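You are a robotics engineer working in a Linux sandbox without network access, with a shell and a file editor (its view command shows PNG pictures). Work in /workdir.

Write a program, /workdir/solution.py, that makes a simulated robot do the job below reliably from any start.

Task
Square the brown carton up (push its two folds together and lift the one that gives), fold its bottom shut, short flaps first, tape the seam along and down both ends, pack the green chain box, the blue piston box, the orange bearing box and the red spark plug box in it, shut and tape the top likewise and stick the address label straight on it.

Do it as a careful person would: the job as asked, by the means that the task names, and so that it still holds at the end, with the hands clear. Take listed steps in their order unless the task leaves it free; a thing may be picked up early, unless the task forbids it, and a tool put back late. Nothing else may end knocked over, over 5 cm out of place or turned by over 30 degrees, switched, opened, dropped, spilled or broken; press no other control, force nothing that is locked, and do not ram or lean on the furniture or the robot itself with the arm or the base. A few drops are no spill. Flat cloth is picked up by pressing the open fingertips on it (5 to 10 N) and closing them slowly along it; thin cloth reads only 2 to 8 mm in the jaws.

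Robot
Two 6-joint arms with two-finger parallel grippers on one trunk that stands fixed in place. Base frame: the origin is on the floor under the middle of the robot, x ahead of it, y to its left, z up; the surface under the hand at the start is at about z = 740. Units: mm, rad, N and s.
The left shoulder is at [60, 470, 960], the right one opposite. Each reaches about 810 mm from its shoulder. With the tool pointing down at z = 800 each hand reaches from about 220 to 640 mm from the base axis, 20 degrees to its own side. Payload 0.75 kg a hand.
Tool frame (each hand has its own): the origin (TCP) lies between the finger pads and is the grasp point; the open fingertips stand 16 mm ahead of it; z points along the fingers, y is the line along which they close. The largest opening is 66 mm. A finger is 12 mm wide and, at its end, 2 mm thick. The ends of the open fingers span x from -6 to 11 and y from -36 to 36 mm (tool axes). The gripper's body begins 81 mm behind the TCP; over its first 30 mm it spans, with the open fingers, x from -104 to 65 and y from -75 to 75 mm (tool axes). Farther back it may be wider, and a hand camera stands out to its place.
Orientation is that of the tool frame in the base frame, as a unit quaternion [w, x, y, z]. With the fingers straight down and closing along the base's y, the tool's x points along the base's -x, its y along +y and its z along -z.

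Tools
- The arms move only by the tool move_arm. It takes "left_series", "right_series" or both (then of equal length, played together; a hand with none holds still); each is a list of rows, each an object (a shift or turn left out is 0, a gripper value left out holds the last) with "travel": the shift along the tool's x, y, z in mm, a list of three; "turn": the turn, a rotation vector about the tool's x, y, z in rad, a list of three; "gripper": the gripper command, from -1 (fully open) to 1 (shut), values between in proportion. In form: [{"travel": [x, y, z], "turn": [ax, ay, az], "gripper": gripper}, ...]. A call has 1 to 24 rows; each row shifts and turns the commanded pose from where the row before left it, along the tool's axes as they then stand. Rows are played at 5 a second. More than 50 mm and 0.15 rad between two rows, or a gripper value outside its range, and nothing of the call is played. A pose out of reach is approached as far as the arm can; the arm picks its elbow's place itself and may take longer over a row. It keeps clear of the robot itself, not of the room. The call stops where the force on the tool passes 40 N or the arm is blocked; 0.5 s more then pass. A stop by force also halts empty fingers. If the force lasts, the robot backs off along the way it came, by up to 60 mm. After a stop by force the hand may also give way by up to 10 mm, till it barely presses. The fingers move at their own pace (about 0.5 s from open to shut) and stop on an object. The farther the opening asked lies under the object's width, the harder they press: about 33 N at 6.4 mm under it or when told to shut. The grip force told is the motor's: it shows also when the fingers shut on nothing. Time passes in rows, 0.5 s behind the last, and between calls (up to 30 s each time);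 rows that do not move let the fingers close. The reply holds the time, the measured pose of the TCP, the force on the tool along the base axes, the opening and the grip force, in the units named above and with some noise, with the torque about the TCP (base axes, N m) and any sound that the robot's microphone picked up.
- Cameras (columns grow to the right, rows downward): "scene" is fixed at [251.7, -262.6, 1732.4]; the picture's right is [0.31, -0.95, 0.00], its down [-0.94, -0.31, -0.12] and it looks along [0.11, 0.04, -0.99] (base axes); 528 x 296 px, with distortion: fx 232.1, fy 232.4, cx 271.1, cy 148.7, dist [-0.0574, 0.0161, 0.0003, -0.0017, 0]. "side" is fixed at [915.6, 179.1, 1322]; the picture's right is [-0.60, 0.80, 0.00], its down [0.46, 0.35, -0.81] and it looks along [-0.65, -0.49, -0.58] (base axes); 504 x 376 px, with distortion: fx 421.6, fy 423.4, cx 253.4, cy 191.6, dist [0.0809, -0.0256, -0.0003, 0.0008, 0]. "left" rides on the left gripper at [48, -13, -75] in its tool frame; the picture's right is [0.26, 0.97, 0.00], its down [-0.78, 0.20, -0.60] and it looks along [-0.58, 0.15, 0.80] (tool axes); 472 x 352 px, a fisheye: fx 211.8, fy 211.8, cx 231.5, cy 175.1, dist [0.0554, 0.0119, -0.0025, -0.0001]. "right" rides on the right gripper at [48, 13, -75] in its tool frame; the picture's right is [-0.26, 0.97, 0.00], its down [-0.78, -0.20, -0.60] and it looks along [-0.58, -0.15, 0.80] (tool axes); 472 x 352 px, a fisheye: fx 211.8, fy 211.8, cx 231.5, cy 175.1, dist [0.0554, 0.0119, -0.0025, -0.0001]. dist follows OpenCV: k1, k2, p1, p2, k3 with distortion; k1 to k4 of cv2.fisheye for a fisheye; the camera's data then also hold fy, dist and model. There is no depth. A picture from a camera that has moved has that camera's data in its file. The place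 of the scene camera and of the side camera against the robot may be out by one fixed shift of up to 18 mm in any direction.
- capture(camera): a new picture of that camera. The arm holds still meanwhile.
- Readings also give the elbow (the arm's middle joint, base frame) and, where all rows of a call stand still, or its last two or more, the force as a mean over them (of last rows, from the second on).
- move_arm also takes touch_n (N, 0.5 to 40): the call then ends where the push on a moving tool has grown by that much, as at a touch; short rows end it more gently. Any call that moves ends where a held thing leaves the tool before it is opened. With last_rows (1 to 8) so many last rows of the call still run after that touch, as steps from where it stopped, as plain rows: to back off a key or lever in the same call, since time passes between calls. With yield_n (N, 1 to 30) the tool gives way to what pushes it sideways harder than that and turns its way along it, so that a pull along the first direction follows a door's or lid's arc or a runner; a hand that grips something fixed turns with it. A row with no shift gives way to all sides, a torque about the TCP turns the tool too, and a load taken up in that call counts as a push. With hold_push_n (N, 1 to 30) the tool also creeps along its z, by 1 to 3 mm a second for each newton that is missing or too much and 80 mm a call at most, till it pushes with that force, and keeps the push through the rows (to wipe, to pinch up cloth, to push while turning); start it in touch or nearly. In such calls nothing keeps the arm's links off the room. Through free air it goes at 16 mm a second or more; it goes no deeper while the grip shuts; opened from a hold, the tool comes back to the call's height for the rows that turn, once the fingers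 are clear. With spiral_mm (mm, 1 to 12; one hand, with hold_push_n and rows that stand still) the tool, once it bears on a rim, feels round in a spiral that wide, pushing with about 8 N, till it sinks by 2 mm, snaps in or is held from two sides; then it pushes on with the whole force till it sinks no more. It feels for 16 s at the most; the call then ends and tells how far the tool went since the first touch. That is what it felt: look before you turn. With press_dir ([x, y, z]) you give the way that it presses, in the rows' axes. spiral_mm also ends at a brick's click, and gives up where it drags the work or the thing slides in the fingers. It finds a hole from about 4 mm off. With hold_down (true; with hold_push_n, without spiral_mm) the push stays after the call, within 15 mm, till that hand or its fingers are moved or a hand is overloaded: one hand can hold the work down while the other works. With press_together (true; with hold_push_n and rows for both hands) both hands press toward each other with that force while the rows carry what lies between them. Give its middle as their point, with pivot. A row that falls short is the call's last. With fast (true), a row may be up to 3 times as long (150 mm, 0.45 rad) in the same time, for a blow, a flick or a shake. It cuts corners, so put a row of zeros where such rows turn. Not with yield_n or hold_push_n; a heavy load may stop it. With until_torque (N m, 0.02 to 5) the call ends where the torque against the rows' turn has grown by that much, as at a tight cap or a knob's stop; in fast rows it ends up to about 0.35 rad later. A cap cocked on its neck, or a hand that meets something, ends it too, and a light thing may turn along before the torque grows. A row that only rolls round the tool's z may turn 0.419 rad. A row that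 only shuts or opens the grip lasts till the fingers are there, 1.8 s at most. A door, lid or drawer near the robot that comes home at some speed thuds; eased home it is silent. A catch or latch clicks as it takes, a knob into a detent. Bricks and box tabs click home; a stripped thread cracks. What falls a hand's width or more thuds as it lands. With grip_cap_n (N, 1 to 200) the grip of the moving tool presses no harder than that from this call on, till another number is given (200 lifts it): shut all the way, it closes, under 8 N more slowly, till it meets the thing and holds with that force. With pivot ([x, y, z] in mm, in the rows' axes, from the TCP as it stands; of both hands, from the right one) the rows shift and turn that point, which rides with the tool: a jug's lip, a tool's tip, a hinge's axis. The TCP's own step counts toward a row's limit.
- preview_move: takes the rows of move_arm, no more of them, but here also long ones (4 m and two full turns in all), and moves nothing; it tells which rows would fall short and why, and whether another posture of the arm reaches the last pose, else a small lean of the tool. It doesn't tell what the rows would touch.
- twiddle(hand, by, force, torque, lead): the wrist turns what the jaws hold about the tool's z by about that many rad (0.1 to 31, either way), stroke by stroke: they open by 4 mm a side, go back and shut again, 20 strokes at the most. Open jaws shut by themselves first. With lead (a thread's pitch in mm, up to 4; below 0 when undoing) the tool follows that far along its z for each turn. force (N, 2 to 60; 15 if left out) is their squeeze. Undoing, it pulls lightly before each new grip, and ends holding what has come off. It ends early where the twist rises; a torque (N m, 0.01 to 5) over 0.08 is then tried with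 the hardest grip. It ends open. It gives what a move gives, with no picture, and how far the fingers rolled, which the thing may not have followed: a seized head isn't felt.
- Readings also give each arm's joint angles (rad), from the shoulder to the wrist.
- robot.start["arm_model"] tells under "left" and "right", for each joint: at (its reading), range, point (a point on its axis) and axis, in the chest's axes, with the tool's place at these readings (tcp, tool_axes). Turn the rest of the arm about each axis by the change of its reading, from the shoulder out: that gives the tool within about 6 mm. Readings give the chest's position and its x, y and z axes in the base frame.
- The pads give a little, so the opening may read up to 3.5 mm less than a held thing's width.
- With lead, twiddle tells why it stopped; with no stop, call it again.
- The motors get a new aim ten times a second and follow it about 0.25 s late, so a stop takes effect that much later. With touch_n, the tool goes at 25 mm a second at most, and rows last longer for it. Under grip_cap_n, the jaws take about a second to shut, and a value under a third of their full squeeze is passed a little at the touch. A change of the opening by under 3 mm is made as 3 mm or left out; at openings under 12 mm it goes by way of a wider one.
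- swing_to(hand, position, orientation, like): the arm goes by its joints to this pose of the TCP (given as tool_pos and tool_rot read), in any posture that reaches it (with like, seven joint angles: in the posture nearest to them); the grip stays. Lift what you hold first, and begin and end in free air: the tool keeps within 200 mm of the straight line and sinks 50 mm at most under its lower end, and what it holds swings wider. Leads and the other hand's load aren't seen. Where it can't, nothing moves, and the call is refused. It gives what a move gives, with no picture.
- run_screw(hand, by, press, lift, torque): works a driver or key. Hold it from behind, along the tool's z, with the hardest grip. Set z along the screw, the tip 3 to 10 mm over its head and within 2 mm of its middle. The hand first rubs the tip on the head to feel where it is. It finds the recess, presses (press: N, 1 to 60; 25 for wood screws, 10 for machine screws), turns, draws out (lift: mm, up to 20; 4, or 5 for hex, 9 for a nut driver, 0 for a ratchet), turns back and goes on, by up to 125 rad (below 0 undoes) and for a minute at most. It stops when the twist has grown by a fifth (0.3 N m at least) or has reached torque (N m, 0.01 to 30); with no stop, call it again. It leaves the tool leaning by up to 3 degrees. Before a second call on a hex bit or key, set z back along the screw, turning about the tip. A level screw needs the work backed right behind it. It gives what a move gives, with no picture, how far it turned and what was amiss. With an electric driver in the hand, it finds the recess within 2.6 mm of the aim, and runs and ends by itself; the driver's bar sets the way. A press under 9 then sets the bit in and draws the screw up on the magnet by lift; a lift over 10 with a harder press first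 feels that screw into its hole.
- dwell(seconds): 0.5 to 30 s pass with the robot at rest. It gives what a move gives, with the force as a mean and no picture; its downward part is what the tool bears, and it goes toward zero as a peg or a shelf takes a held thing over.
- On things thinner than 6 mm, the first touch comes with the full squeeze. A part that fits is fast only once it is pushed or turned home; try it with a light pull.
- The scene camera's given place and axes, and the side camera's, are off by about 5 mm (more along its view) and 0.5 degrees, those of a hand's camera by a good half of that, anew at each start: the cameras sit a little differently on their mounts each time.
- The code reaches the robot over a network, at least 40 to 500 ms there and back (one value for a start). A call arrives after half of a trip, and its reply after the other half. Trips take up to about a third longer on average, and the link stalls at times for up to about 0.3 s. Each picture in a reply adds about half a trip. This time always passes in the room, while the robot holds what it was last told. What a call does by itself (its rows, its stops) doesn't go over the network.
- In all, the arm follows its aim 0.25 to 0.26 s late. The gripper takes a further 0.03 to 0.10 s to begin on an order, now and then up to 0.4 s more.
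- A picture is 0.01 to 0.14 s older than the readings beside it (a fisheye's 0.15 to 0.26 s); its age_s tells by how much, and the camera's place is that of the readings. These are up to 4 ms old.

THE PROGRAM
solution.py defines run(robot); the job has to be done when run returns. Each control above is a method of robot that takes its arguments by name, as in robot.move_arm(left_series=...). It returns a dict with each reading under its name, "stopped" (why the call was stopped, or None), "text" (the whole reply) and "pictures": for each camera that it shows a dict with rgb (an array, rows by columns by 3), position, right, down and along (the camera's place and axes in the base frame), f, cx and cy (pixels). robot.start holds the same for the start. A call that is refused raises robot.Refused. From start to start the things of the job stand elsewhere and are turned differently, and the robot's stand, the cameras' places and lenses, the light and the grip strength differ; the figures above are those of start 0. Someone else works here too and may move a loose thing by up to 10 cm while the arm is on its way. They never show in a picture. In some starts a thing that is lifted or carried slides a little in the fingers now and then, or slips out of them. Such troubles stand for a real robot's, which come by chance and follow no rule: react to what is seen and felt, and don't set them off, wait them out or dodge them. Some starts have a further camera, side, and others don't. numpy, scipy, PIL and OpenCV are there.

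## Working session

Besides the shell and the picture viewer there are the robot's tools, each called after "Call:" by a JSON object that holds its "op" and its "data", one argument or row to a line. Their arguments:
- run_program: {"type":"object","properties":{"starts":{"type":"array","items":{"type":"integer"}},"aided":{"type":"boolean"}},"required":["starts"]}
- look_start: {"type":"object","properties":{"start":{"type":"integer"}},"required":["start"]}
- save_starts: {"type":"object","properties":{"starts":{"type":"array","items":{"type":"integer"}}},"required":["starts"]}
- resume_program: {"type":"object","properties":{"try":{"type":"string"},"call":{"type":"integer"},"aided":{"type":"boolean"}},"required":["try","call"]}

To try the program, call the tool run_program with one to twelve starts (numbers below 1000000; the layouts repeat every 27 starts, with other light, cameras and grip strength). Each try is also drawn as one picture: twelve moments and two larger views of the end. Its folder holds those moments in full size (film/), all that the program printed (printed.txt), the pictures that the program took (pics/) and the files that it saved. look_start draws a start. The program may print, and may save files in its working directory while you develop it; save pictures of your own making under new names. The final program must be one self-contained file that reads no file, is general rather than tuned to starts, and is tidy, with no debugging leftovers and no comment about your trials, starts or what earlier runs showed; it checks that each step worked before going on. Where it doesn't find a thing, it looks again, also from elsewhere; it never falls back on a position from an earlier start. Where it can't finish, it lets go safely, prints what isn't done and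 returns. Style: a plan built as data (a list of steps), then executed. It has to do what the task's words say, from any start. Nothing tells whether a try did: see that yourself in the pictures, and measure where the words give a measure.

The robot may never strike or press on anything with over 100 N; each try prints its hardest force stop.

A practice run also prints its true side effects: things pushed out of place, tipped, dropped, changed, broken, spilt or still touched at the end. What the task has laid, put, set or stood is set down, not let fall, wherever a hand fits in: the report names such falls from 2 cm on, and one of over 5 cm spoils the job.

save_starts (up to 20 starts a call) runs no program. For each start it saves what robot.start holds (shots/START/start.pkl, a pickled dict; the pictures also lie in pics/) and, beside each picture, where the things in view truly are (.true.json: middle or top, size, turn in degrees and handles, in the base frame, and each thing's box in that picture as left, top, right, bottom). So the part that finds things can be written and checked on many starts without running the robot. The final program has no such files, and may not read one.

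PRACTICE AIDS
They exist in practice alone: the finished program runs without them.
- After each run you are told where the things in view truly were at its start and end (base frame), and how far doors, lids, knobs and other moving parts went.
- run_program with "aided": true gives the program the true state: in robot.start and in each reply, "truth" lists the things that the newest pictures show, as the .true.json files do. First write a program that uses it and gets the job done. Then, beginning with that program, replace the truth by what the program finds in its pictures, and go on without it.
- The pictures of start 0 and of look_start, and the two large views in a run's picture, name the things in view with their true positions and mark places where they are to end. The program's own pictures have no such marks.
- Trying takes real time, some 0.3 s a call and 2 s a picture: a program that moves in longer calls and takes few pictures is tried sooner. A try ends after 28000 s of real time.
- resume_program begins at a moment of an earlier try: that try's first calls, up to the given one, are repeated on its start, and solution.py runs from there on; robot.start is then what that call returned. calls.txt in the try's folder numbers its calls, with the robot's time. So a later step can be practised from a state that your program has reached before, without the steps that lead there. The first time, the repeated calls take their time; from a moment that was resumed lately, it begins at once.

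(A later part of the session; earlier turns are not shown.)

```bash
cd /workdir; cat dev/src/3_*.py dev/src/4_*.py
```

```text
# ---------------------------------------------------------------- pictures

def camera_pose(picture):
    R = np.column_stack([picture["right"], picture["down"], picture["along"]])
    return pose(picture["position"], Rotation.from_matrix(R).as_matrix())


def sample(image, pixels):
    """The image's values at any array of pixel places; zero outside it."""
    flat = np.asarray(pixels, np.float32).reshape(-1, 2)
    padded = np.pad(flat, ((0, -len(flat) % 512), (0, 0))).reshape(-1, 512, 2)
    values = cv2.remap(image, padded, None, cv2.INTER_LINEAR).reshape(padded.shape[0] * 512, -1)
    return values[:len(flat)].reshape(pixels.shape[:-1] + image.shape[2:])


def disc(radius):
    return cv2.getStructuringElement(cv2.MORPH_ELLIPSE, (2 * radius + 1, 2 * radius + 1))


def ramp(value, zero, one):
    return np.clip((value - zero) / (one - zero), 0, 1)


def level_grid(x, y, z, step):
    """The points of a level plane, x along the rows and y along the columns."""
    xs, ys = np.arange(*x, step), np.arange(*y, step)
    return np.stack(np.broadcast_arrays(xs[:, None], ys[None, :], float(z)), -1)


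# What a pixel looks like, from the logs of its red and blue shares and its brightness against the table's.
LOOKS = {
    "foreign": lambda r, b, v: ramp(np.hypot(r, b), 0.05, 0.25),
    "green": lambda r, b, v: ramp(r, -0.24, -0.4) * ramp(b, 0.33, 0.24),
    "blue": lambda r, b, v: ramp(r, -0.26, -0.4) * ramp(b, 0.34, 0.46),
    "orange": lambda r, b, v: ramp(b, -0.04, -0.2),
    "red": lambda r, b, v: ramp(r, 0.1, 0.6) * ramp(b, -0.05, 0.08),
    "white": lambda r, b, v: ramp(np.hypot(r + 0.21, b - 0.3), 0.2, 0.1) * ramp(v, -0.2, 0.4),
    "grey": lambda r, b, v: ramp(np.hypot(r + 0.23, b - 0.35), 0.22, 0.12) * ramp(v, 0.15, -0.15),
    "ink": lambda r, b, v: ramp(cv2.morphologyEx(v, cv2.MORPH_BLACKHAT, disc(5)), 0.08, 0.5)
    * ramp(cv2.dilate(np.hypot(r, b), disc(4)), 0.3, 0.18),
    "crack": lambda r, b, v: ramp(cv2.morphologyEx(v, cv2.MORPH_BLACKHAT, disc(4)), 0, 0.5),
    "shade": lambda r, b, v: 3 * np.dstack([r, b, v]),
}


FAINT = 0.1  # the step, per pixel, of an edge that counts half


class View:
    """A picture from a hand's fisheye camera. Its pose follows the arm's calibration."""

    def __init__(self, picture, arm, other):
        self.arm, self.reading = arm, arm.reading
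        self.focal = np.array([picture["f"], picture["fy"]])
        self.centre = np.array([picture["cx"], picture["cy"]])
        self.lens = np.array(picture["dist"])
        logs = np.log(cv2.GaussianBlur(np.asarray(picture["rgb"], np.float32), (0, 0), 0.7) + 8)
        self.tones = np.dstack([logs[..., 0] - logs[..., 1], logs[..., 2] - logs[..., 1], logs.mean(2)])
        self.hiding = other.balls(other.reading + other.zero)
        self.known = {}
        self.update()

    def update(self):
        """Works out the camera's pose, and which pixels show the room rather than the robot."""
        self.pose = self.arm.forward(self.reading + self.arm.zero) @ self.arm.mount
        self.eye = self.pose[:3, 3]
        free = np.pad(~self.arm.blind[3:-3, 3:-3], 3).astype(np.uint8)
        for ball in self.hiding:
            radius = (ball[3] + 6) / norm(ball[:3] - self.eye) * self.focal[0]
            cv2.circle(free, tuple(int(c) for c in self.project(ball[:3]).clip(-999, 999)), int(radius), 0, -1)
        self.free = free * np.uint8(255)

    def looks(self, kind):
            channels = [np.ascontiguousarray(c) for c in np.moveaxis(self.tones - self.arm.table_tones, 2, 0)]
            self.known[kind] = LOOKS[kind](*channels).astype(np.float32)
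        return self.known[kind]

    def ridges(self, kind, blur):
        """How much more edge there is at each pixel than round it: the xx, xy and yy parts of that tensor."""
        if (kind, blur) not in self.known:
            image, free = self.looks(kind), np.dstack([self.free == 255] * 3).astype(np.float32)
            x, y = (np.atleast_3d(cv2.Sobel(image, -1, *order)) / 8 for order in ((1, 0), (0, 1)))
            tensor = np.dstack([(x * x).sum(2), 2 * (x * y).sum(2), (y * y).sum(2)])
            tensor *= free / (tensor[..., :1] + tensor[..., 2:] + FAINT ** 2)
            near, wide = (cv2.GaussianBlur(tensor, (0, 0), s) / (cv2.GaussianBlur(free, (0, 0), s) + 1e-3)
                          for s in (blur, 3 * blur + 1))
            self.known[kind, blur] = (near - wide) * free
        return self.known[kind, blur]

    def shows(self, pixels):
        return sample(self.free, pixels) == 255

    def project(self, points):
        Q = (points - self.eye) @ self.pose[:3, :3]
        r = np.hypot(Q[..., 0], Q[..., 1]) + 1e-9
        angle = np.minimum(np.arctan2(r, Q[..., 2]), 1.9)
        return Q[..., :2] * (angle * self.stretch(angle) / r)[..., None] * self.focal + self.centre

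    def stretch(self, angle):
        k, a = self.lens, angle * angle
        return 1 + a * (k[0] + a * (k[1] + a * (k[2] + a * k[3])))

    def rays(self, pixels):
        """The directions of pixels, in the camera's frame."""
        m = (pixels - self.centre) / self.focal
        angle = r = norm(m) + 1e-9
        for _ in range(12):
            angle = r / self.stretch(angle)
        return np.concatenate([m * (np.sin(angle) / r)[..., None], np.cos(angle)[..., None]], -1)


def learn_camera(arm, views):
    """Learns which pixels the open hand covers, and the table's colour as this camera gives it."""
    views = [view for view in views if view.arm is arm]
    dark = [(view.tones[..., 2] < 4.55) & (norm(view.tones[..., :2]) < 0.25) for view in views]
    hand = cv2.morphologyEx(np.all(dark, 0).astype(np.uint8), cv2.MORPH_CLOSE, disc(4))
    arm.blind = cv2.dilate(cv2.morphologyEx(hand, cv2.MORPH_OPEN, disc(1)), disc(3)) > 0
    tones = []
    for view in views:
        view.update()
        pixels = view.project(level_grid((370, 560), (-600, 300), TABLE, 8))
        tones.append(sample(view.tones, pixels)[view.shows(pixels)])
    arm.table_tones = np.median(np.vstack(tones), 0)


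def from_above(views, kinds, grid):
    """How much each point of a grid looks like each kind; near views count most, unseen points not at all."""
    totals, weights = dict.fromkeys(kinds, 0), 0.01
    for view in views:
        pixels = view.project(grid)
        weight = view.shows(pixels) * (300 / norm(grid - view.eye)) ** 5
        weights = weights + weight
        for kind in totals:
            totals[kind] = totals[kind] + weight * sample(view.looks(kind), pixels)
    return {kind: (total / weights).astype(np.float32) for kind, total in totals.items()}


def spot(views, zones, height, x, y, turns, step=2.5, taken=()):
    """Where on the table a pattern fits best, and how well. A zone is (kind, weight, x range, y range)."""
    size = int(max(np.hypot(np.abs(xs).max(), np.abs(ys).max()) for _, _, xs, ys in zones) / step) + 1
    border = np.array([-size, size]) * step
    grid = level_grid(x + border, y + border, TABLE + height, step)
    maps = from_above(views, [zone[0] for zone in zones], grid)
    grid = grid[size:-size, size:-size]
    barred = gaps(np.dstack([grid, np.zeros(grid.shape[:2])]), taken) < 5
    offsets = level_grid(border + [0, step / 2], border + [0, step / 2], 0, step)
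    best = -np.inf, None
    for turn in turns:
        local, kernels = offsets @ rz(turn), dict.fromkeys(maps, 0)
        for kind, weight, *ranges in zones:
            inside = np.prod([ramp(np.minimum(local[..., i] - low, high - local[..., i]), -step / 2, step / 2)
                              for i, (low, high) in enumerate(ranges)], 0)
            kernels[kind] = kernels[kind] + weight * inside / inside.sum()
        score = sum(cv2.filter2D(maps[kind], -1, kernel.astype(np.float32)) for kind, kernel in kernels.items())
        score = score[size:-size, size:-size] - 9 * barred
        if score.max() > best[0]:
            best = score.max(), pose(grid.reshape(-1, 3)[score.argmax()] - height * Z, rz(turn))
    return best


def edges(solids, step=6):
    """Points along the edges of the solids, and the edges' directions. Card has no thickness here."""
    points, directions = [], []
    for T, half in solids:
        half = np.where(half < 2.5, 0, half)
        for axis in np.flatnonzero(half):
            along, count = np.eye(3)[axis], int(2 * half[axis] / step) + 1
            line = np.outer(np.linspace(-1, 1, count + 2)[1:-1] * half[axis], along)
            for corner in {tuple(half * signs * (1 - along) + 0.0) for signs in product((-1, 1), repeat=3)}:
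                points.append(apply(T, line + corner))
                directions.append(np.tile(T[:3, axis], (count, 1)))
    points, directions = np.vstack(points), np.vstack(directions)
    first = np.unique(np.round(points / 3), axis=0, return_index=True)[1]
    return points[first], directions[first]


def hidden(points, eye, solids):
    """Which points cannot be seen from the eye for the solids."""
    covered = np.zeros(len(points), bool)
    for T, half in solids:
        half, start = np.maximum(half - 2, 0.01), apply(inverse(T), points)
        way = unit(apply(inverse(T), eye) - start) + 1e-9
        a, b = (-half - start) / way, (half - start) / way
        covered |= np.minimum(np.maximum(a, b).min(1), norm(points - eye)) > np.maximum(np.minimum(a, b).max(1), 4)
    return covered


class Outline:
    """The edges of something as the views should show them, to be tried at small shifts and turns."""

    def __init__(self, views, kind, lines, solids):
        self.kind, self.parts = kind, []
        points, directions = lines
        self.middle = points.mean(0)
        for view in views:
            pixels = view.project(points)
            seen = ~hidden(points, view.eye, solids)
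            if seen.any():
                x, y = (view.project(points[seen] + directions[seen]) - pixels[seen]).T
                weights = np.column_stack([y * y, -x * y, x * x]) / np.hypot(x, y)[:, None] ** 1.5
                self.parts.append((view, points[seen], weights))
        self.length = sum(weights[view.shows(view.project(points)), ::2].sum() for view, points, weights in self.parts)

    def placings(self, trials):
        """The motions of trials, each a shift in x and y and a turn about the outline's middle."""
        T = np.tile(np.eye(4), (len(trials), 1, 1))
        T[:, :3, :3] = Rotation.from_rotvec(np.outer(np.radians(trials[:, 2]), Z)).as_matrix()
        T[:, :3, 3] = self.middle - T[:, :3, :3] @ self.middle + trials * [1, 1, 0]
        return T

    def support(self, placings, blur):
        """How much edge the pictures show along the outline, for each of the placings."""
        total, placings = np.zeros(len(placings)), np.array(placings, np.float32)
        for view, points, weights in self.parts:
            pixels = view.project(points @ placings[:, :3, :3].transpose(0, 2, 1) + placings[:, None, :3, 3])
            total += np.tensordot(sample(view.ridges(self.kind, blur), pixels), weights)
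        return total

    def peaks(self, reach, turn, step=6):
        """The best few trials, well apart, on a coarse grid."""
        shifts, turns = (np.linspace(-far, far, 2 * int(np.ceil(far / by)) + 1)
                         for far, by in ((reach, step), (turn, step / 1.5)))
        trials = np.array(list(product(shifts, shifts, turns)))
        scores = np.concatenate([self.support(self.placings(part), 0.58 * step)
                                 for part in np.array_split(trials, len(trials) // 300 + 1)])
        for _ in range(step // 2):
            peak = trials[scores.argmax()]
            scores[norm((trials - peak) * [1, 1, 1.5]) < 1.7 * step] = -np.inf
            yield peak

    def refined(self, trial):
        """The placing near a trial that has the most support, and that support."""
        pattern = np.array(list(product((-1, 0, 1), repeat=3))) * [1, 1, 0.6]
        for step, blur in ((3.5, 2.2), (2, 2.2), (1.5, 1.4), (1, 1.4), (0.5, 1.4)):
            placings = self.placings(trial + pattern * step)
            scores = self.support(placings, blur)
            trial = trial + pattern[scores.argmax()] * step
        return placings[scores.argmax()], scores.max()

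    def fit(self, trials):
        return max(map(self.refined, trials), key=lambda fit: fit[1])


# ---------------------------------------------------------------- calibration

SPREAD = np.r_[np.radians([1.0, 0.8, 1.0, 2.5, 1.8, 2.5]), [2] * 3, [0.005] * 3]


def landmarks(view):
    """Striking spots of a view as seen from above: their places on the table, rays and descriptors."""
    grid = level_grid((150, 850), (-700, 560), TABLE + 12, 1.5)
    pixels = view.project(grid)
    usable = view.shows(pixels) & (norm(grid - view.eye) < 560)
    grey = cv2.GaussianBlur(sample(view.tones, pixels)[..., 2], (0, 0), 0.5)
    grey = np.clip(grey * 110 - 360, 0, 255).astype(np.uint8)
    sift = cv2.SIFT_create(contrastThreshold=0.012, edgeThreshold=8)
    found = sift.detect(grey, cv2.erode(usable.astype(np.uint8), disc(4)))
    upright = {k.pt: cv2.KeyPoint(*k.pt, k.size, 0, k.response, k.octave) for k in found if k.size < 24}
    if len(upright) < 3:
        return None
    spots, descriptors = sift.compute(grey, list(upright.values()))
    places = sample(grid.astype(np.float32), np.array([k.pt for k in spots]))
    return places, view.rays(view.project(places)), descriptors


class Calibration:
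    """Finds the joints' zero errors and the cameras' mounts that make the rays to the same spots meet."""

    def __init__(self, arms, views):
        self.arms, self.views, self.mounts = arms, views, [arm.mount for arm in arms]
        self.errors = np.zeros(2 * len(SPREAD))
        marks, pairs = [landmarks(view) for view in views], []
        for i, j in combinations([i for i, mark in enumerate(marks) if mark], 2):
            (p, a, d), (q, b, e) = marks[i], marks[j]
            unlike = np.sqrt(np.maximum((d * d).sum(1)[:, None] + (e * e).sum(1) - 2 * d @ e.T, 0))
            unlike[norm(p[:, None] - q) > 90] = 500
            pairs += [(i, a[m], j, b[n]) for m, n in enumerate(unlike.argmin(1))
                      if unlike[m, n] < min(0.75 * np.partition(unlike[m], 1)[1], 300) and unlike[:, n].argmin() == m]
        if len(pairs) < 60:
            raise Trouble("the pictures of the table have too little in common")
        self.pairs = [np.array(column) for column in zip(*pairs)]

    def meet(self, errors):
        """For each pair of rays: by how much they miss each other, where they meet, and their parallax."""
        for arm, mount, part in zip(self.arms, self.mounts, np.split(errors, 2)):
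            arm.zero, arm.mount = (part * SPREAD)[:6], mount @ nudge((part * SPREAD)[6:])
        poses = np.array([view.arm.forward(view.reading + view.arm.zero) @ view.arm.mount for view in self.views])
        slopes, feet = [], []
        for numbers, rays in (self.pairs[:2], self.pairs[2:]):
            way = np.einsum("nab,nb->na", poses[numbers, :3, :3], rays)
            slopes.append(way / way[:, 2:])
            feet.append(poses[numbers, :3, 3] + slopes[-1] * (TABLE - poses[numbers, 2:3, 3]))
        parallax, gap = slopes[0] - slopes[1], feet[1] - feet[0]
        rise = (gap * parallax).sum(1) / ((parallax ** 2).sum(1) + 1e-4)
        return np.cross(unit(parallax), gap)[:, 2], feet[0] + slopes[0] * rise[:, None], norm(parallax)

    def refine(self, scales, tops=()):
        """Spots that lie on one of the tops, which are solids, must also come out at its height."""
        for scale in scales:
            miss, points, lever = self.meet(self.errors)
            level, trust = np.full(len(miss), TABLE + 15), np.full(len(miss), scale / 60)
            for T, half in tops:
                on = (np.abs(apply(inverse(T), points) - half * Z) < [half[0], half[1], 6 * scale]).all(1)
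                level[on], trust[on] = T[2, 3] + half[2], 0.7
            astray = (points[:, 2] - points[:, 2].clip(TABLE, TABLE + 80)) * lever
            weight = 1 / (1 + (miss ** 2 + astray ** 2) / (2 * scale) ** 2) / scale

            def residuals(errors):
                miss, points, lever = self.meet(errors)
                return np.r_[miss * weight, (points[:, 2] - level) * lever * weight * trust, errors]
            self.errors = least_squares(residuals, self.errors, max_nfev=6).x
        miss = self.meet(self.errors)[0]
        for view in self.views:
            view.update()
        if np.mean(np.abs(miss) < 3) < 0.45:
            raise Trouble("the pictures of the table do not agree")


# ---------------------------------------------------------------- the things on the table

ANYWHERE = (190, 700), (-660, 380)


@dataclass(eq=False)
class Thing:
    """A rigid thing. Its frame lies on what it stands on; parts are pairs of opposite corners."""
    name: str
    parts: list
    zones: list
    height: float
    turns: np.ndarray
    least: float
    edged: str = None
    haunt: tuple = ANYWHERE
    period: int = 0
    pose: np.ndarray = None
    grasp: np.ndarray = None  # the pose, in its frame, of the tool that holds it

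    def solids(self, T=None):
        return [solid(self.pose if T is None else T, *part) for part in self.parts]

    def lines(self, T):
        return edges(self.solids(T)[:1], 4)

    def find(self, views, reach=None, taken=()):
        """Looks for the thing, within reach of its last place if that is given; tells whether the views show it."""
        area = [(c - reach, c + reach) for c in self.place[:2]] if reach else self.haunt
        score, T = spot(views, self.zones, self.height, *area, self.turns, taken=taken)
        self.score=score
        if score < self.least:
            return False
        if self.edged:
            guesses = [T, self.pose] if reach else [T]
            outlines = [Outline(views, self.edged, self.lines(G), self.solids(G) + list(taken)) for G in guesses]
            fits = [outline.fit(outline.peaks(10, 8)) for outline in outlines]
            T = max([(contrast, placing @ G) for (placing, contrast), G in zip(fits, guesses)], key=lambda f: f[0])[1]
        if reach and self.period:
            T = T @ pose(R=rz(self.period * round((self.turn - bearing(T[:3, 0])) / self.period)))
        self.pose = T
        return True

    @property
    def place(self):
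        return self.pose[:3, 3]

    @property
    def turn(self):
        return bearing(self.pose[:3, 0])


def rim(kind, weight, x, y, gap, width):
    """Four zones round a rectangle with half sizes x and y."""
    near, far = np.array([x, y]) + gap, np.array([x, y]) + gap + width
    return [(kind, weight / 4, (near[0], far[0]), (-y, y)), (kind, weight / 4, (-far[0], -near[0]), (-y, y)),
            (kind, weight / 4, (-x, x), (near[1], far[1])), (kind, weight / 4, (-x, x), (-far[1], -near[1]))]


def small_box(name, length, width, height):
    x, y, colour = length / 2, width / 2, name.split()[0]
    zones = [(colour, 1.5, (-x, x), (-y, y)), ("foreign", 1, (-x, x), (-y, y)), ("grey", -1, (-x, x), (-y, y)),
             *rim(colour, -2, x, y, 6, 12), *rim("foreign", -1, x, y, 1, 10)]
    period = 90 if length == width else 180
    return Thing(name, [((-x, -y, 0), (x, y, height))], zones, height, np.arange(0, period, 6), 0.6, "foreign",
                 ((190, 700), (-300, 400)), period)


class Gun(Thing):
    """The tape gun on its side: x runs from the handle to the roller."""

    def lines(self, T):
        angles = np.arange(0, 360, 8)
        hub = apply(T, [(35.3, 8.5, 58) + 32 * heading(a) for a in angles])
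        points, directions = edges(self.solids(T)[:1], 4)
        return np.vstack([points, hub]), np.vstack([directions, [heading(a + 90) @ T[:3, :3].T for a in angles]])


def tape_gun():
    parts = [((-153, -28, 14), (-34, -8, 44)), ((-14, -41, 0), (85, 58, 58)), ((85, -62, 2), (153, -15, 56))]
    zones = [("red", 1, (-150, -38), (-28, -8)), ("red", -0.5, (-150, -45), (-48, -36)),
             ("red", -0.5, (-150, -45), (0, 12)), ("red", 1, (10, 60), (-16, 33)),
             ("orange", 0.3, (72, 88), (-12, 28)), ("orange", 0.3, (15, 55), (46, 60))]
    return Gun("tape gun", parts, zones, 52, np.arange(-60, 61, 4), 0.9, "red")


def address_label():
    """The label on its feeder: x runs from the overhanging end to the far end."""
    parts = [((-57, -38, 74.9), (57, 38, 75.1)), ((-33, -60, 0), (85, 60, 74))]
    zones = [("white", 1, (-57, 57), (-38, 38)), ("white", -0.5, (-80, -60), (-38, 38)),
             ("grey", 0.35, (-28, 80), (42, 58)), ("grey", 0.35, (-28, 80), (-58, -42)),
             ("grey", 0.3, (61, 82), (-40, 40))]
    return Thing("address label", parts, zones, 75, np.arange(-60, 61, 4), 0.9, "white")


def flat_carton():
    """x runs from the fold that stays down to the one that gives; the bottom flaps are on the -y side."""
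    zones = [("ink", 0.5, (37, 43), (52, 118)), ("ink", 0.5, (37, 43), (-118, -52)),
             ("ink", 0.15, (-95, 235), (47, 53)), ("ink", 0.15, (-95, 235), (-53, -47)),
             ("ink", 1, (62, 218), (-18, 0)), ("ink", -1, (-90, 28), (-40, 40)),
             ("ink", -0.5, (52, 230), (60, 112)), ("ink", -0.5, (52, 230), (-112, -60)),
             ("foreign", -0.5, (-95, 235), (-115, 115))]
    parts = [((-100, -120, 0), (240, 120, 11))]
    return Thing("flat carton", parts, zones, 11, np.arange(-180, 180, 3), 0.25, "shade")


class Poster(Thing):
    """The leaflet that leans back behind the work place; its frame is at its foot."""

    def solids(self, T=None):
        return [solid(self.pose @ pose(R=ry(18)), (0, -212, 0), (100, 212, 290))]


def poster():
    zones = [("white", 1, (0, 25), (-205, 205)), ("white", -1, (-25, 0), (-205, 205)),
             ("white", -0.3, (0, 20), (220, 260)), ("white", -0.3, (0, 20), (-260, -220))]
    return Poster("leaflet", [], zones, 4, np.arange(-24, 25, 3), 0.25, haunt=((520, 800), (-350, 100)))


def table_edge(views):
    grid = level_grid((150, 460), (-560, 240), TABLE, 3)
    foreign = np.median(from_above(views, ["foreign"], grid)["foreign"], 1)
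    return grid[np.argmax(np.cumsum(foreign - 0.5)), 0, 0]


def table_spots(views, edge):
    """Places where a box may be put down, if nothing of the job lies there; trays stand to the left."""
    grid = level_grid((max(edge + 40, 230), 620), (-340, 360), TABLE, 5)
    foreign = cv2.blur(from_above(views, ["foreign"], grid)["foreign"], (23, 23))
    return grid[::4, ::4][((grid[..., 1] < 190) | (foreign < 0.12))[::4, ::4]]


BOXES = {"green chain box": (90, 50, 22), "blue piston box": (54, 54, 42),
         "orange bearing box": (46, 46, 20), "red spark plug box": (85, 24, 24)}
```

```bash
cd /workdir; cat dev/src/5_*.py dev/src/6_*.py
```

```text
# ---------------------------------------------------------------- the carton

LONG, SHORT, WALL, FLAP = 203.0, 144.0, 101.0, 70.0
ON_FLAPS, ON_BOTTOM = 168.0, 100.0  # height of the upper hinges while it stands on its top flaps, or upright


@dataclass(frozen=True, eq=False)
class Carton:
    """The opened carton. Its frame lies under its middle, x along the long walls; flap angles count inward."""
    pose: np.ndarray
    shear: float = 90.0
    rim: float = ON_FLAPS
    flaps: tuple = (0, 0, 0, 0)

    def hinges(self):
        """The frames of the upper hinges of the -y, +x, +y and -x walls, each with y pointing inward."""
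        across = heading(self.shear) * SHORT / 2
        walls = [(-across, 0, 4), (X * LONG / 2, self.shear, 0),
                 (across, 180, 4), (-X * LONG / 2, 180 + self.shear, 0)]
        return [self.pose @ pose(middle + (self.rim + rise) * Z, rz(turn)) for middle, turn, rise in walls]

    def solids(self):
        """Each wall, followed by its upper flap."""
        parts = []
        for hinge, half, angle in zip(self.hinges(), [LONG / 2, SHORT / 2] * 2, self.flaps):
            parts += [solid(hinge, (-half, -1.5, -self.rim), (half, 1.5, 0)),
                      solid(hinge @ pose(R=rx(-angle)), (3 - half, -1.5, 0), (half - 3, 1.5, FLAP))]
        return parts

    def lines(self, step):
        """The edges that show: neither a crease that is not bent, nor what the shut long flaps cover."""
        points, directions = edges(self.solids(), step)
        x, y, z = apply(inverse(self.pose), points).T
        keep = (min(self.long) < 80) | (np.abs(x) > 95) | (np.abs(y) > 70) | (z > self.rim + 2)
        for hinge, angle in zip(self.hinges(), self.flaps):
            keep &= (abs(angle) > 15) | (norm(apply(inverse(hinge), points)[:, 1:]) > 1)
        return points[keep], directions[keep]

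    def point(self, x, y, z):
        """A point given in the carton's axes, its height counted from the rim."""
        return apply(self.pose, (x, y, self.rim + z))

    @property
    def along(self):
        return self.pose[:3, 0]

    @property
    def across(self):
        return self.pose[:3, 1]

    @property
    def long(self):
        return self.flaps[0::2]

    @property
    def short(self):
        return self.flaps[1::2]

    def folded(self, long=None, short=None):
        """The carton with a pair of its flaps at another angle."""
        return replace(self, flaps=tuple(old if new is None else new for old, new in zip(self.flaps, [long, short] * 2)))


def on_table(x, y, turn):
    return pose((x, y, TABLE), rz(turn))


def lying(flat, shear):
    """The carton on its side, opened from the flat one's pose to this angle."""
    middle = (SHORT / 2 * cos(shear), FLAP + WALL / 2, 2 + SHORT / 2 * sin(shear))
    return Carton(flat @ pose(middle, rx(90)), shear)


def outline_of(views, carton, step=8):
    return Outline(views, "shade", carton.lines(step), carton.solids())


def flap_seen(views, carton, i):
    """The carton with this flap at the angle that the views show; in doubt it stays as it is."""
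    def turned(angle):
        return replace(carton, flaps=(*carton.flaps[:i], angle, *carton.flaps[i + 1:]))

    def free_edge(angle):
        hinge = carton.hinges()[i] @ pose(R=rx(-angle))
        points = apply(hinge, [(x, 0, FLAP) for x in np.linspace(-0.45, 0.45, 20) * (SHORT if i % 2 else LONG)])
        lines = points, np.tile(hinge[:3, 0], (len(points), 1))
        return Outline(views, "shade", lines, turned(angle).solids()).support([pose()], 2.2)[0]

    def whole(angle):
        doubt = 0.2 * min(abs(angle - carton.flaps[i]), 20)
        return outline_of(views, turned(angle)).support([pose()], 2.2)[0] - doubt
    rivals = sorted(range(-10, 101, 6) if i % 2 else range(-62, 67, 6), key=free_edge)[-3:]
    angle = max([carton.flaps[i], *rivals], key=whole)
    return turned(max(angle + np.array([0, -1.5, 1.5, -3, 3, -4.5, 4.5]), key=free_edge))


Fit = namedtuple("Fit", "support clarity carton")


def settled(views, carton, afar=False):
    """The carton shifted and turned to where the views show its edges best."""
    outline, trials = outline_of(views, carton), [NONE]
    if afar:
        trials = [*outline.peaks(24, 8), *outline_of(views, carton, 20).peaks(117, 36, 9)]
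    placing, support = outline.fit(trials)
    return Fit(support, support / (outline.length + 20), replace(carton, pose=placing @ carton.pose))


def likeliest(views, guesses):
    """The carton as the views show it, starting from guesses at its shape and place."""
    def finest(cartons, afar=False):
        return max((settled(views, carton, afar) for carton in cartons), key=lambda fit: fit.support)
    fit = finest(guesses, True)
    if fit.carton.pose[2, 2] < 0.5:
        return fit
    if fit.clarity < 0.13:
        fit = finest([fit.carton] + [replace(c, shear=c.shear + more) for c in guesses for more in (-18, 18)], True)
    for changes in ((0, -6, 6), (0, -2.5, 2.5)):
        carton = fit.carton
        for i in (0, 2, 1, 3):
            if min(carton.long) < (30 if i % 2 else 80):
                carton = flap_seen(views, carton, i)
        fit = finest([replace(carton, shear=carton.shear + change) for change in changes])
    return fit
# ---------------------------------------------------------------- getting about in the room

STAND = solid(pose(), (-400, -700, 0), (170, 700, 835))
FIXTURES = [solid(pose(), (-100, -900, 0), (1100, 900, TABLE)), STAND]
REACH = norm(UPPER_ARM) + FOREARM


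def overlook(x, y, z, toward, tilt):
    """A tool pose whose camera looks in a level direction, the fingers tilted that way from the vertical."""
    return pose((x, y, z), axes(leaning(heading(toward), -tilt), x=-heading(toward)))


def back(T, distance):
    return shift(T, -distance * T[:3, 2])


def ease(arm, way, solids, opening=None, load=None):
    """The least room that an arm has to spare along a way, in mm. The fingers may touch things."""
    least, last = 99.0, None
    for aim in as_aims(way):
        q = arm.solve(aim.pose)
        if q is None or (last is not None and np.abs(q - last).max() > 1.7):
            return -99.0
        reserve = REACH - norm(back(aim.pose, HAND)[:3, 3] - arm.shoulder)
        strain = np.abs(arm.yielding(q, 0, aim.push)[2, 0]) if aim.push.any() else 0
        balls = arm.balls(q, opening, load)
        room = min(gaps(balls[TIPS:], solids).min(), gaps(balls, [STAND]).min() - 10)
        least, last = min(least, reserve, 150 * arm.slack(q), room, 1000 * (0.145 - strain)), q
        if least < -20:
            break
    return least


def best(options, rate, enough=12, what="move"):
    """The first option that is rated high enough, else the best one, if that will do at all."""
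    rated = []
    for option in options:
        rated.append((rate(option), option))
        if rated[-1][0] >= enough:
            return option
    rating, option = max(rated, key=lambda pair: pair[0], default=(-99, None))
    if rating < 0:
        raise Trouble("there is no room or reach to " + what)
    return option


def spaced(arm, corners):
    """Joint angles along a chain of straight legs, one for each row, slowing down at the end."""
    path = corners[:1]
    for a, b in zip(corners, corners[1:]):
        far, turn = apart(arm.forward(a), arm.forward(b))
        rows = int(max(np.abs(b - a).max() / 0.13, far / 38, turn / 0.125)) + 1
        path += [a + (b - a) * k for k in np.arange(1, rows + 1) / rows]
    return path[:-1] + [path[-2] + (path[-1] - path[-2]) * k for k in (0.6, 0.9, 1)]


def routes(arm, q, solids):
    """Ways to the joint angles q that keep off the solids, with the arm's balls along them; short ones first."""
    def detours(start):
        T = arm.forward(start)
        home = unit((arm.shoulder - T[:3, 3]) * [1, 1, 0])
        offsets = [rise * Z + out * home for rise, out in ((60, 0), (130, 30), (165, 0), (60, 120), (220, 110))]
        vias = [arm.solve(shift(T, offset)) for offset in [*offsets, -60 * T[:3, 2]]]
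        vias += [start - [0, lift, -lift / 2, 0, 0, 0] for lift in (0.3, 0.55)]
        return [[]] + [[via] for via in vias if via is not None and arm.slack(via) > 0 and np.abs(via - start).max() < 1.5]

    def length(corners):
        return sum(np.abs(b - a) @ [3, 3, 2, 1, 1, 0.5] + 0.2 for a, b in zip(corners, corners[1:]))

    rest = arm.solve(overlook(330, -330 * arm.side, 1090, 0, 0))
    plans = [[arm.aim, *out, *middle, *into, q]
             for out, middle, into in product(detours(arm.aim), ([], [rest]), detours(q))]
    room, tight = np.minimum(gaps(arm.balls(arm.aim), solids), gaps(arm.balls(q), solids)), []
    for corners in sorted(plans, key=length):
        path = spaced(arm, corners)
        balls = np.array([arm.balls(step) for step in path])
        least = gaps(balls, solids).min(0)
        if (least >= np.minimum(room, 28) - 3).all():
            yield path, balls
        elif (least >= np.minimum(room, 14) - 5).all():
            tight.append((path, balls))
    yield from tight


def timed(found, waits):
    """The arms' routes brought to one length, each after its wait."""
    length = max(waits[arm] + len(path) for arm, (path, _) in found.items())
    rows = {arm: (np.arange(length) - waits[arm]).clip(0, len(path) - 1) for arm, (path, _) in found.items()}
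    return {arm: ([path[i] for i in rows[arm]], balls[rows[arm]]) for arm, (path, balls) in found.items()}


def passage(rig, goals, solids):
    """Paths for the arms to their goals that keep off the solids and off each other; None if there are none."""
    ends = [[arm.balls(q) for q in (arm.aim, goals.get(arm, arm.aim))] for arm in rig.arms]
    margin = min(clearance(ends[0][0], ends[1][0]), max(clearance(ends[0][1], ends[1][1]), 8), 28) - 3
    makers = [routes(arm, goals[arm], solids) if arm in goals else iter([([arm.aim], arm.balls(arm.aim)[None])])
              for arm in rig.arms]
    known, tried = [[], []], set()
    for count in (1, 2, 5, 14):
        for found, maker in zip(known, makers):
            found += islice(maker, count - len(found))
        for i, j in sorted(set(product(*(range(len(found)) for found in known))) - tried, key=sum):
            tried.add((i, j))
            found = {rig.left: known[0][i], rig.right: known[1][j]}
            for first in [None, *(rig.arms if len(goals) > 1 else ())]:
                waits = {arm: len(found[first][0]) if first and arm is not first else 0 for arm in rig.arms}
                both = timed(found, waits)
                if all(clearance(a, b) >= margin for a, b in zip(both[rig.left][1], both[rig.right][1])):
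                    return {arm: [(q, NONE) for q in both[arm][0][1:]] for arm in goals}
    return None


def viewpoints(arm, point, distance, toward=None):
    """Tool poses from which the hand's camera sees a point well, the handiest first."""
    home = bearing(arm.shoulder - point) if toward is None else toward
    options = []
    for tilt, swing, roll in product((15, 28, 40, 52), (0, -35, 35), range(0, 360, 45)):
        R = axes(leaning(heading(home + swing), tilt), x=heading(home + roll))
        T = pose(point - R @ [-20, 0, distance], R)
        q = arm.solve(T)
        if q is not None:
            options.append((abs(tilt - 28) / 10 + abs(swing) / 35 + np.abs(q - arm.aim)[3:].sum(), T))
    return [T for _, T in sorted(options, key=lambda option: option[0])]


SURVEY = [((380, 300, 1000, 0, -20), (380, -420, 1010, 0, -20)),
          ((400, 130, 980, 50, -15), (420, -300, 980, -60, -15)),
          ((320, 20, 980, -55, 0), (330, -450, 960, 20, 15)),
          ((300, 150, 990, -20, -15), (300, -230, 990, 20, -15)),
          ((350, 330, 970, -70, 10), (320, -60, 970, 55, 0)),
          ((460, 200, 990, -130, -5), (460, -220, 990, 130, -5))]


class Bench:
    """The robot, and what it knows of the things on the table."""

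    def __init__(self, robot):
        self.rig = Rig(robot)
        self.left, self.right = self.arms = self.rig.arms
        self.move, self.slide, self.grip = self.rig.move, self.rig.slide, self.rig.grip
        self.gun, self.label, self.flat, self.leaflet = tape_gun(), address_label(), flat_carton(), poster()
        self.boxes = {name: small_box(name, *size) for name, size in BOXES.items()}
        self.loose = [self.gun, self.label, self.flat, *self.boxes.values()]
        self.carton = self.edge = self.spots = self.station = self.gun_place = None
        self.held = {}

    def things(self, *but):
        """The solids of the things that lie on the table."""
        things = [t for t in (*self.loose, self.leaflet) if t.pose is not None and t not in (*but, *self.held.values())]
        return [part for thing in things for part in thing.solids()]

    def solids(self, *but):
        carton = self.carton.solids() if self.carton and self.carton not in but else []
        return FIXTURES + self.things(*but) + carton

    def travel(self, poses, opening=None):
        """Brings the tools to these poses through free air."""
        goals = {arm: arm.solve(as_aims(T)[0].pose) for arm, T in poses.items()}
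        if any(q is None for q in goals.values()):
            raise Trouble("a pose is out of reach")
        grips = {} if opening is None else dict.fromkeys(poses, opening)
        for arm in grips:
            arm.opening = opening
        for arm, other in (self.arms, self.arms[::-1]):
            if other not in goals and other not in self.busy and clearance(
                    arm.balls(goals[arm]), other.balls(other.aim)) < 60:
                goals[other] = other.solve(self.resting(other))
        paths = passage(self.rig, goals, self.solids())
        if paths is None:
            raise Trouble("there is no free way for the arm")
        self.rig.play(paths, grips)
        for arm in paths:
            if not arm.load.weight:
                arm.learn()

    @property
    def busy(self):
        """The arms that hold something, or press on something."""
        return [arm for arm in self.arms if arm in self.held or arm.push.any()]

    def resting(self, arm):
        return overlook(320, -330 * arm.side, 1040, 0, 0)

    def rest(self, *arms):
        self.travel({arm: self.resting(arm) for arm in arms}, OPEN)

    def observe(self, point, arms, distance=170, toward=None):
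        """Pictures of a point, one from each of these hands."""
        poses, solids = {}, self.solids()
        for arm in arms:
            other = self.rig.other(arm)
            busy = other in poses or other in self.busy
            beside = other.balls(other.solve(poses[other]) if other in poses else other.aim)

            def rate(T):
                room = min(ease(arm, T, solids, OPEN), gaps(arm.balls(arm.solve(T), OPEN), solids).min() - 15)
                return min(room, clearance(arm.balls(arm.solve(T), OPEN), beside) - 25) if busy else room
            options = (T for far in (0, 70, 150) for T in viewpoints(arm, point, distance + far, toward))
            poses[arm] = best(options, rate, what="look")
        self.travel(poses, OPEN)
        return [self.rig.look(arm) for arm in arms]

    def sweep(self, rise=0):
        """Pictures of the whole table."""
        views = []
        for pair in SURVEY:
            self.travel({arm: shift(overlook(*entry), rise * Z) for arm, entry in zip(self.arms, pair)}, OPEN)
            views += [self.rig.look(arm) for arm in self.arms]
        return views

    def taken(self, thing):
        """The solids of the other things, where this one cannot be."""
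        return self.solids(thing, self.flat)[len(FIXTURES):]

    def search(self, thing):
        """Finds a thing that is not where it was: from two sides near there, then all over the table."""
        arm = min(self.arms, key=lambda a: norm(a.shoulder - thing.place))
        home = bearing(arm.shoulder - thing.place)
        views = [view for turn in (-50, 50) for view in self.observe(thing.place, [arm], 230, home + turn)]
        if not thing.find(views, 170, self.taken(thing)):
            if not thing.find(self.sweep(40), taken=self.taken(thing)):
                raise Trouble("the %s is not to be seen" % thing.name)

    def confirm(self, thing, views):
        """Finds a thing anew in fresh pictures; tells whether it still lies where it was thought to."""
        old = thing.pose
        if not thing.find(views, 15, self.taken(thing)):
            self.search(thing)
            return False
        return norm(thing.place - old[:3, 3]) < 12

    def locate(self, cartons, reach=20, turn=6, arms=None):
        """Looks at the carton, and takes the one among these that fits the pictures best."""
        self.carton = guess = cartons[len(cartons) // 2]
        for distance in (190, 270, 190):
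            middle = np.mean([hinge[:3, 3] for hinge in self.carton.hinges()], 0)
            views = self.observe(middle, arms or self.arms[::-1], distance)
            placing = self.carton.pose @ inverse(guess.pose)
            carton, contrast = likeliest(views, [replace(c, pose=placing @ c.pose) for c in cartons], reach, turn)
            if contrast > 0.36:
                self.carton = carton
                return views
            self.carton = sought(views, self.carton)
        self.carton = guess
        raise Trouble("the carton is not to be seen as it should be")
```

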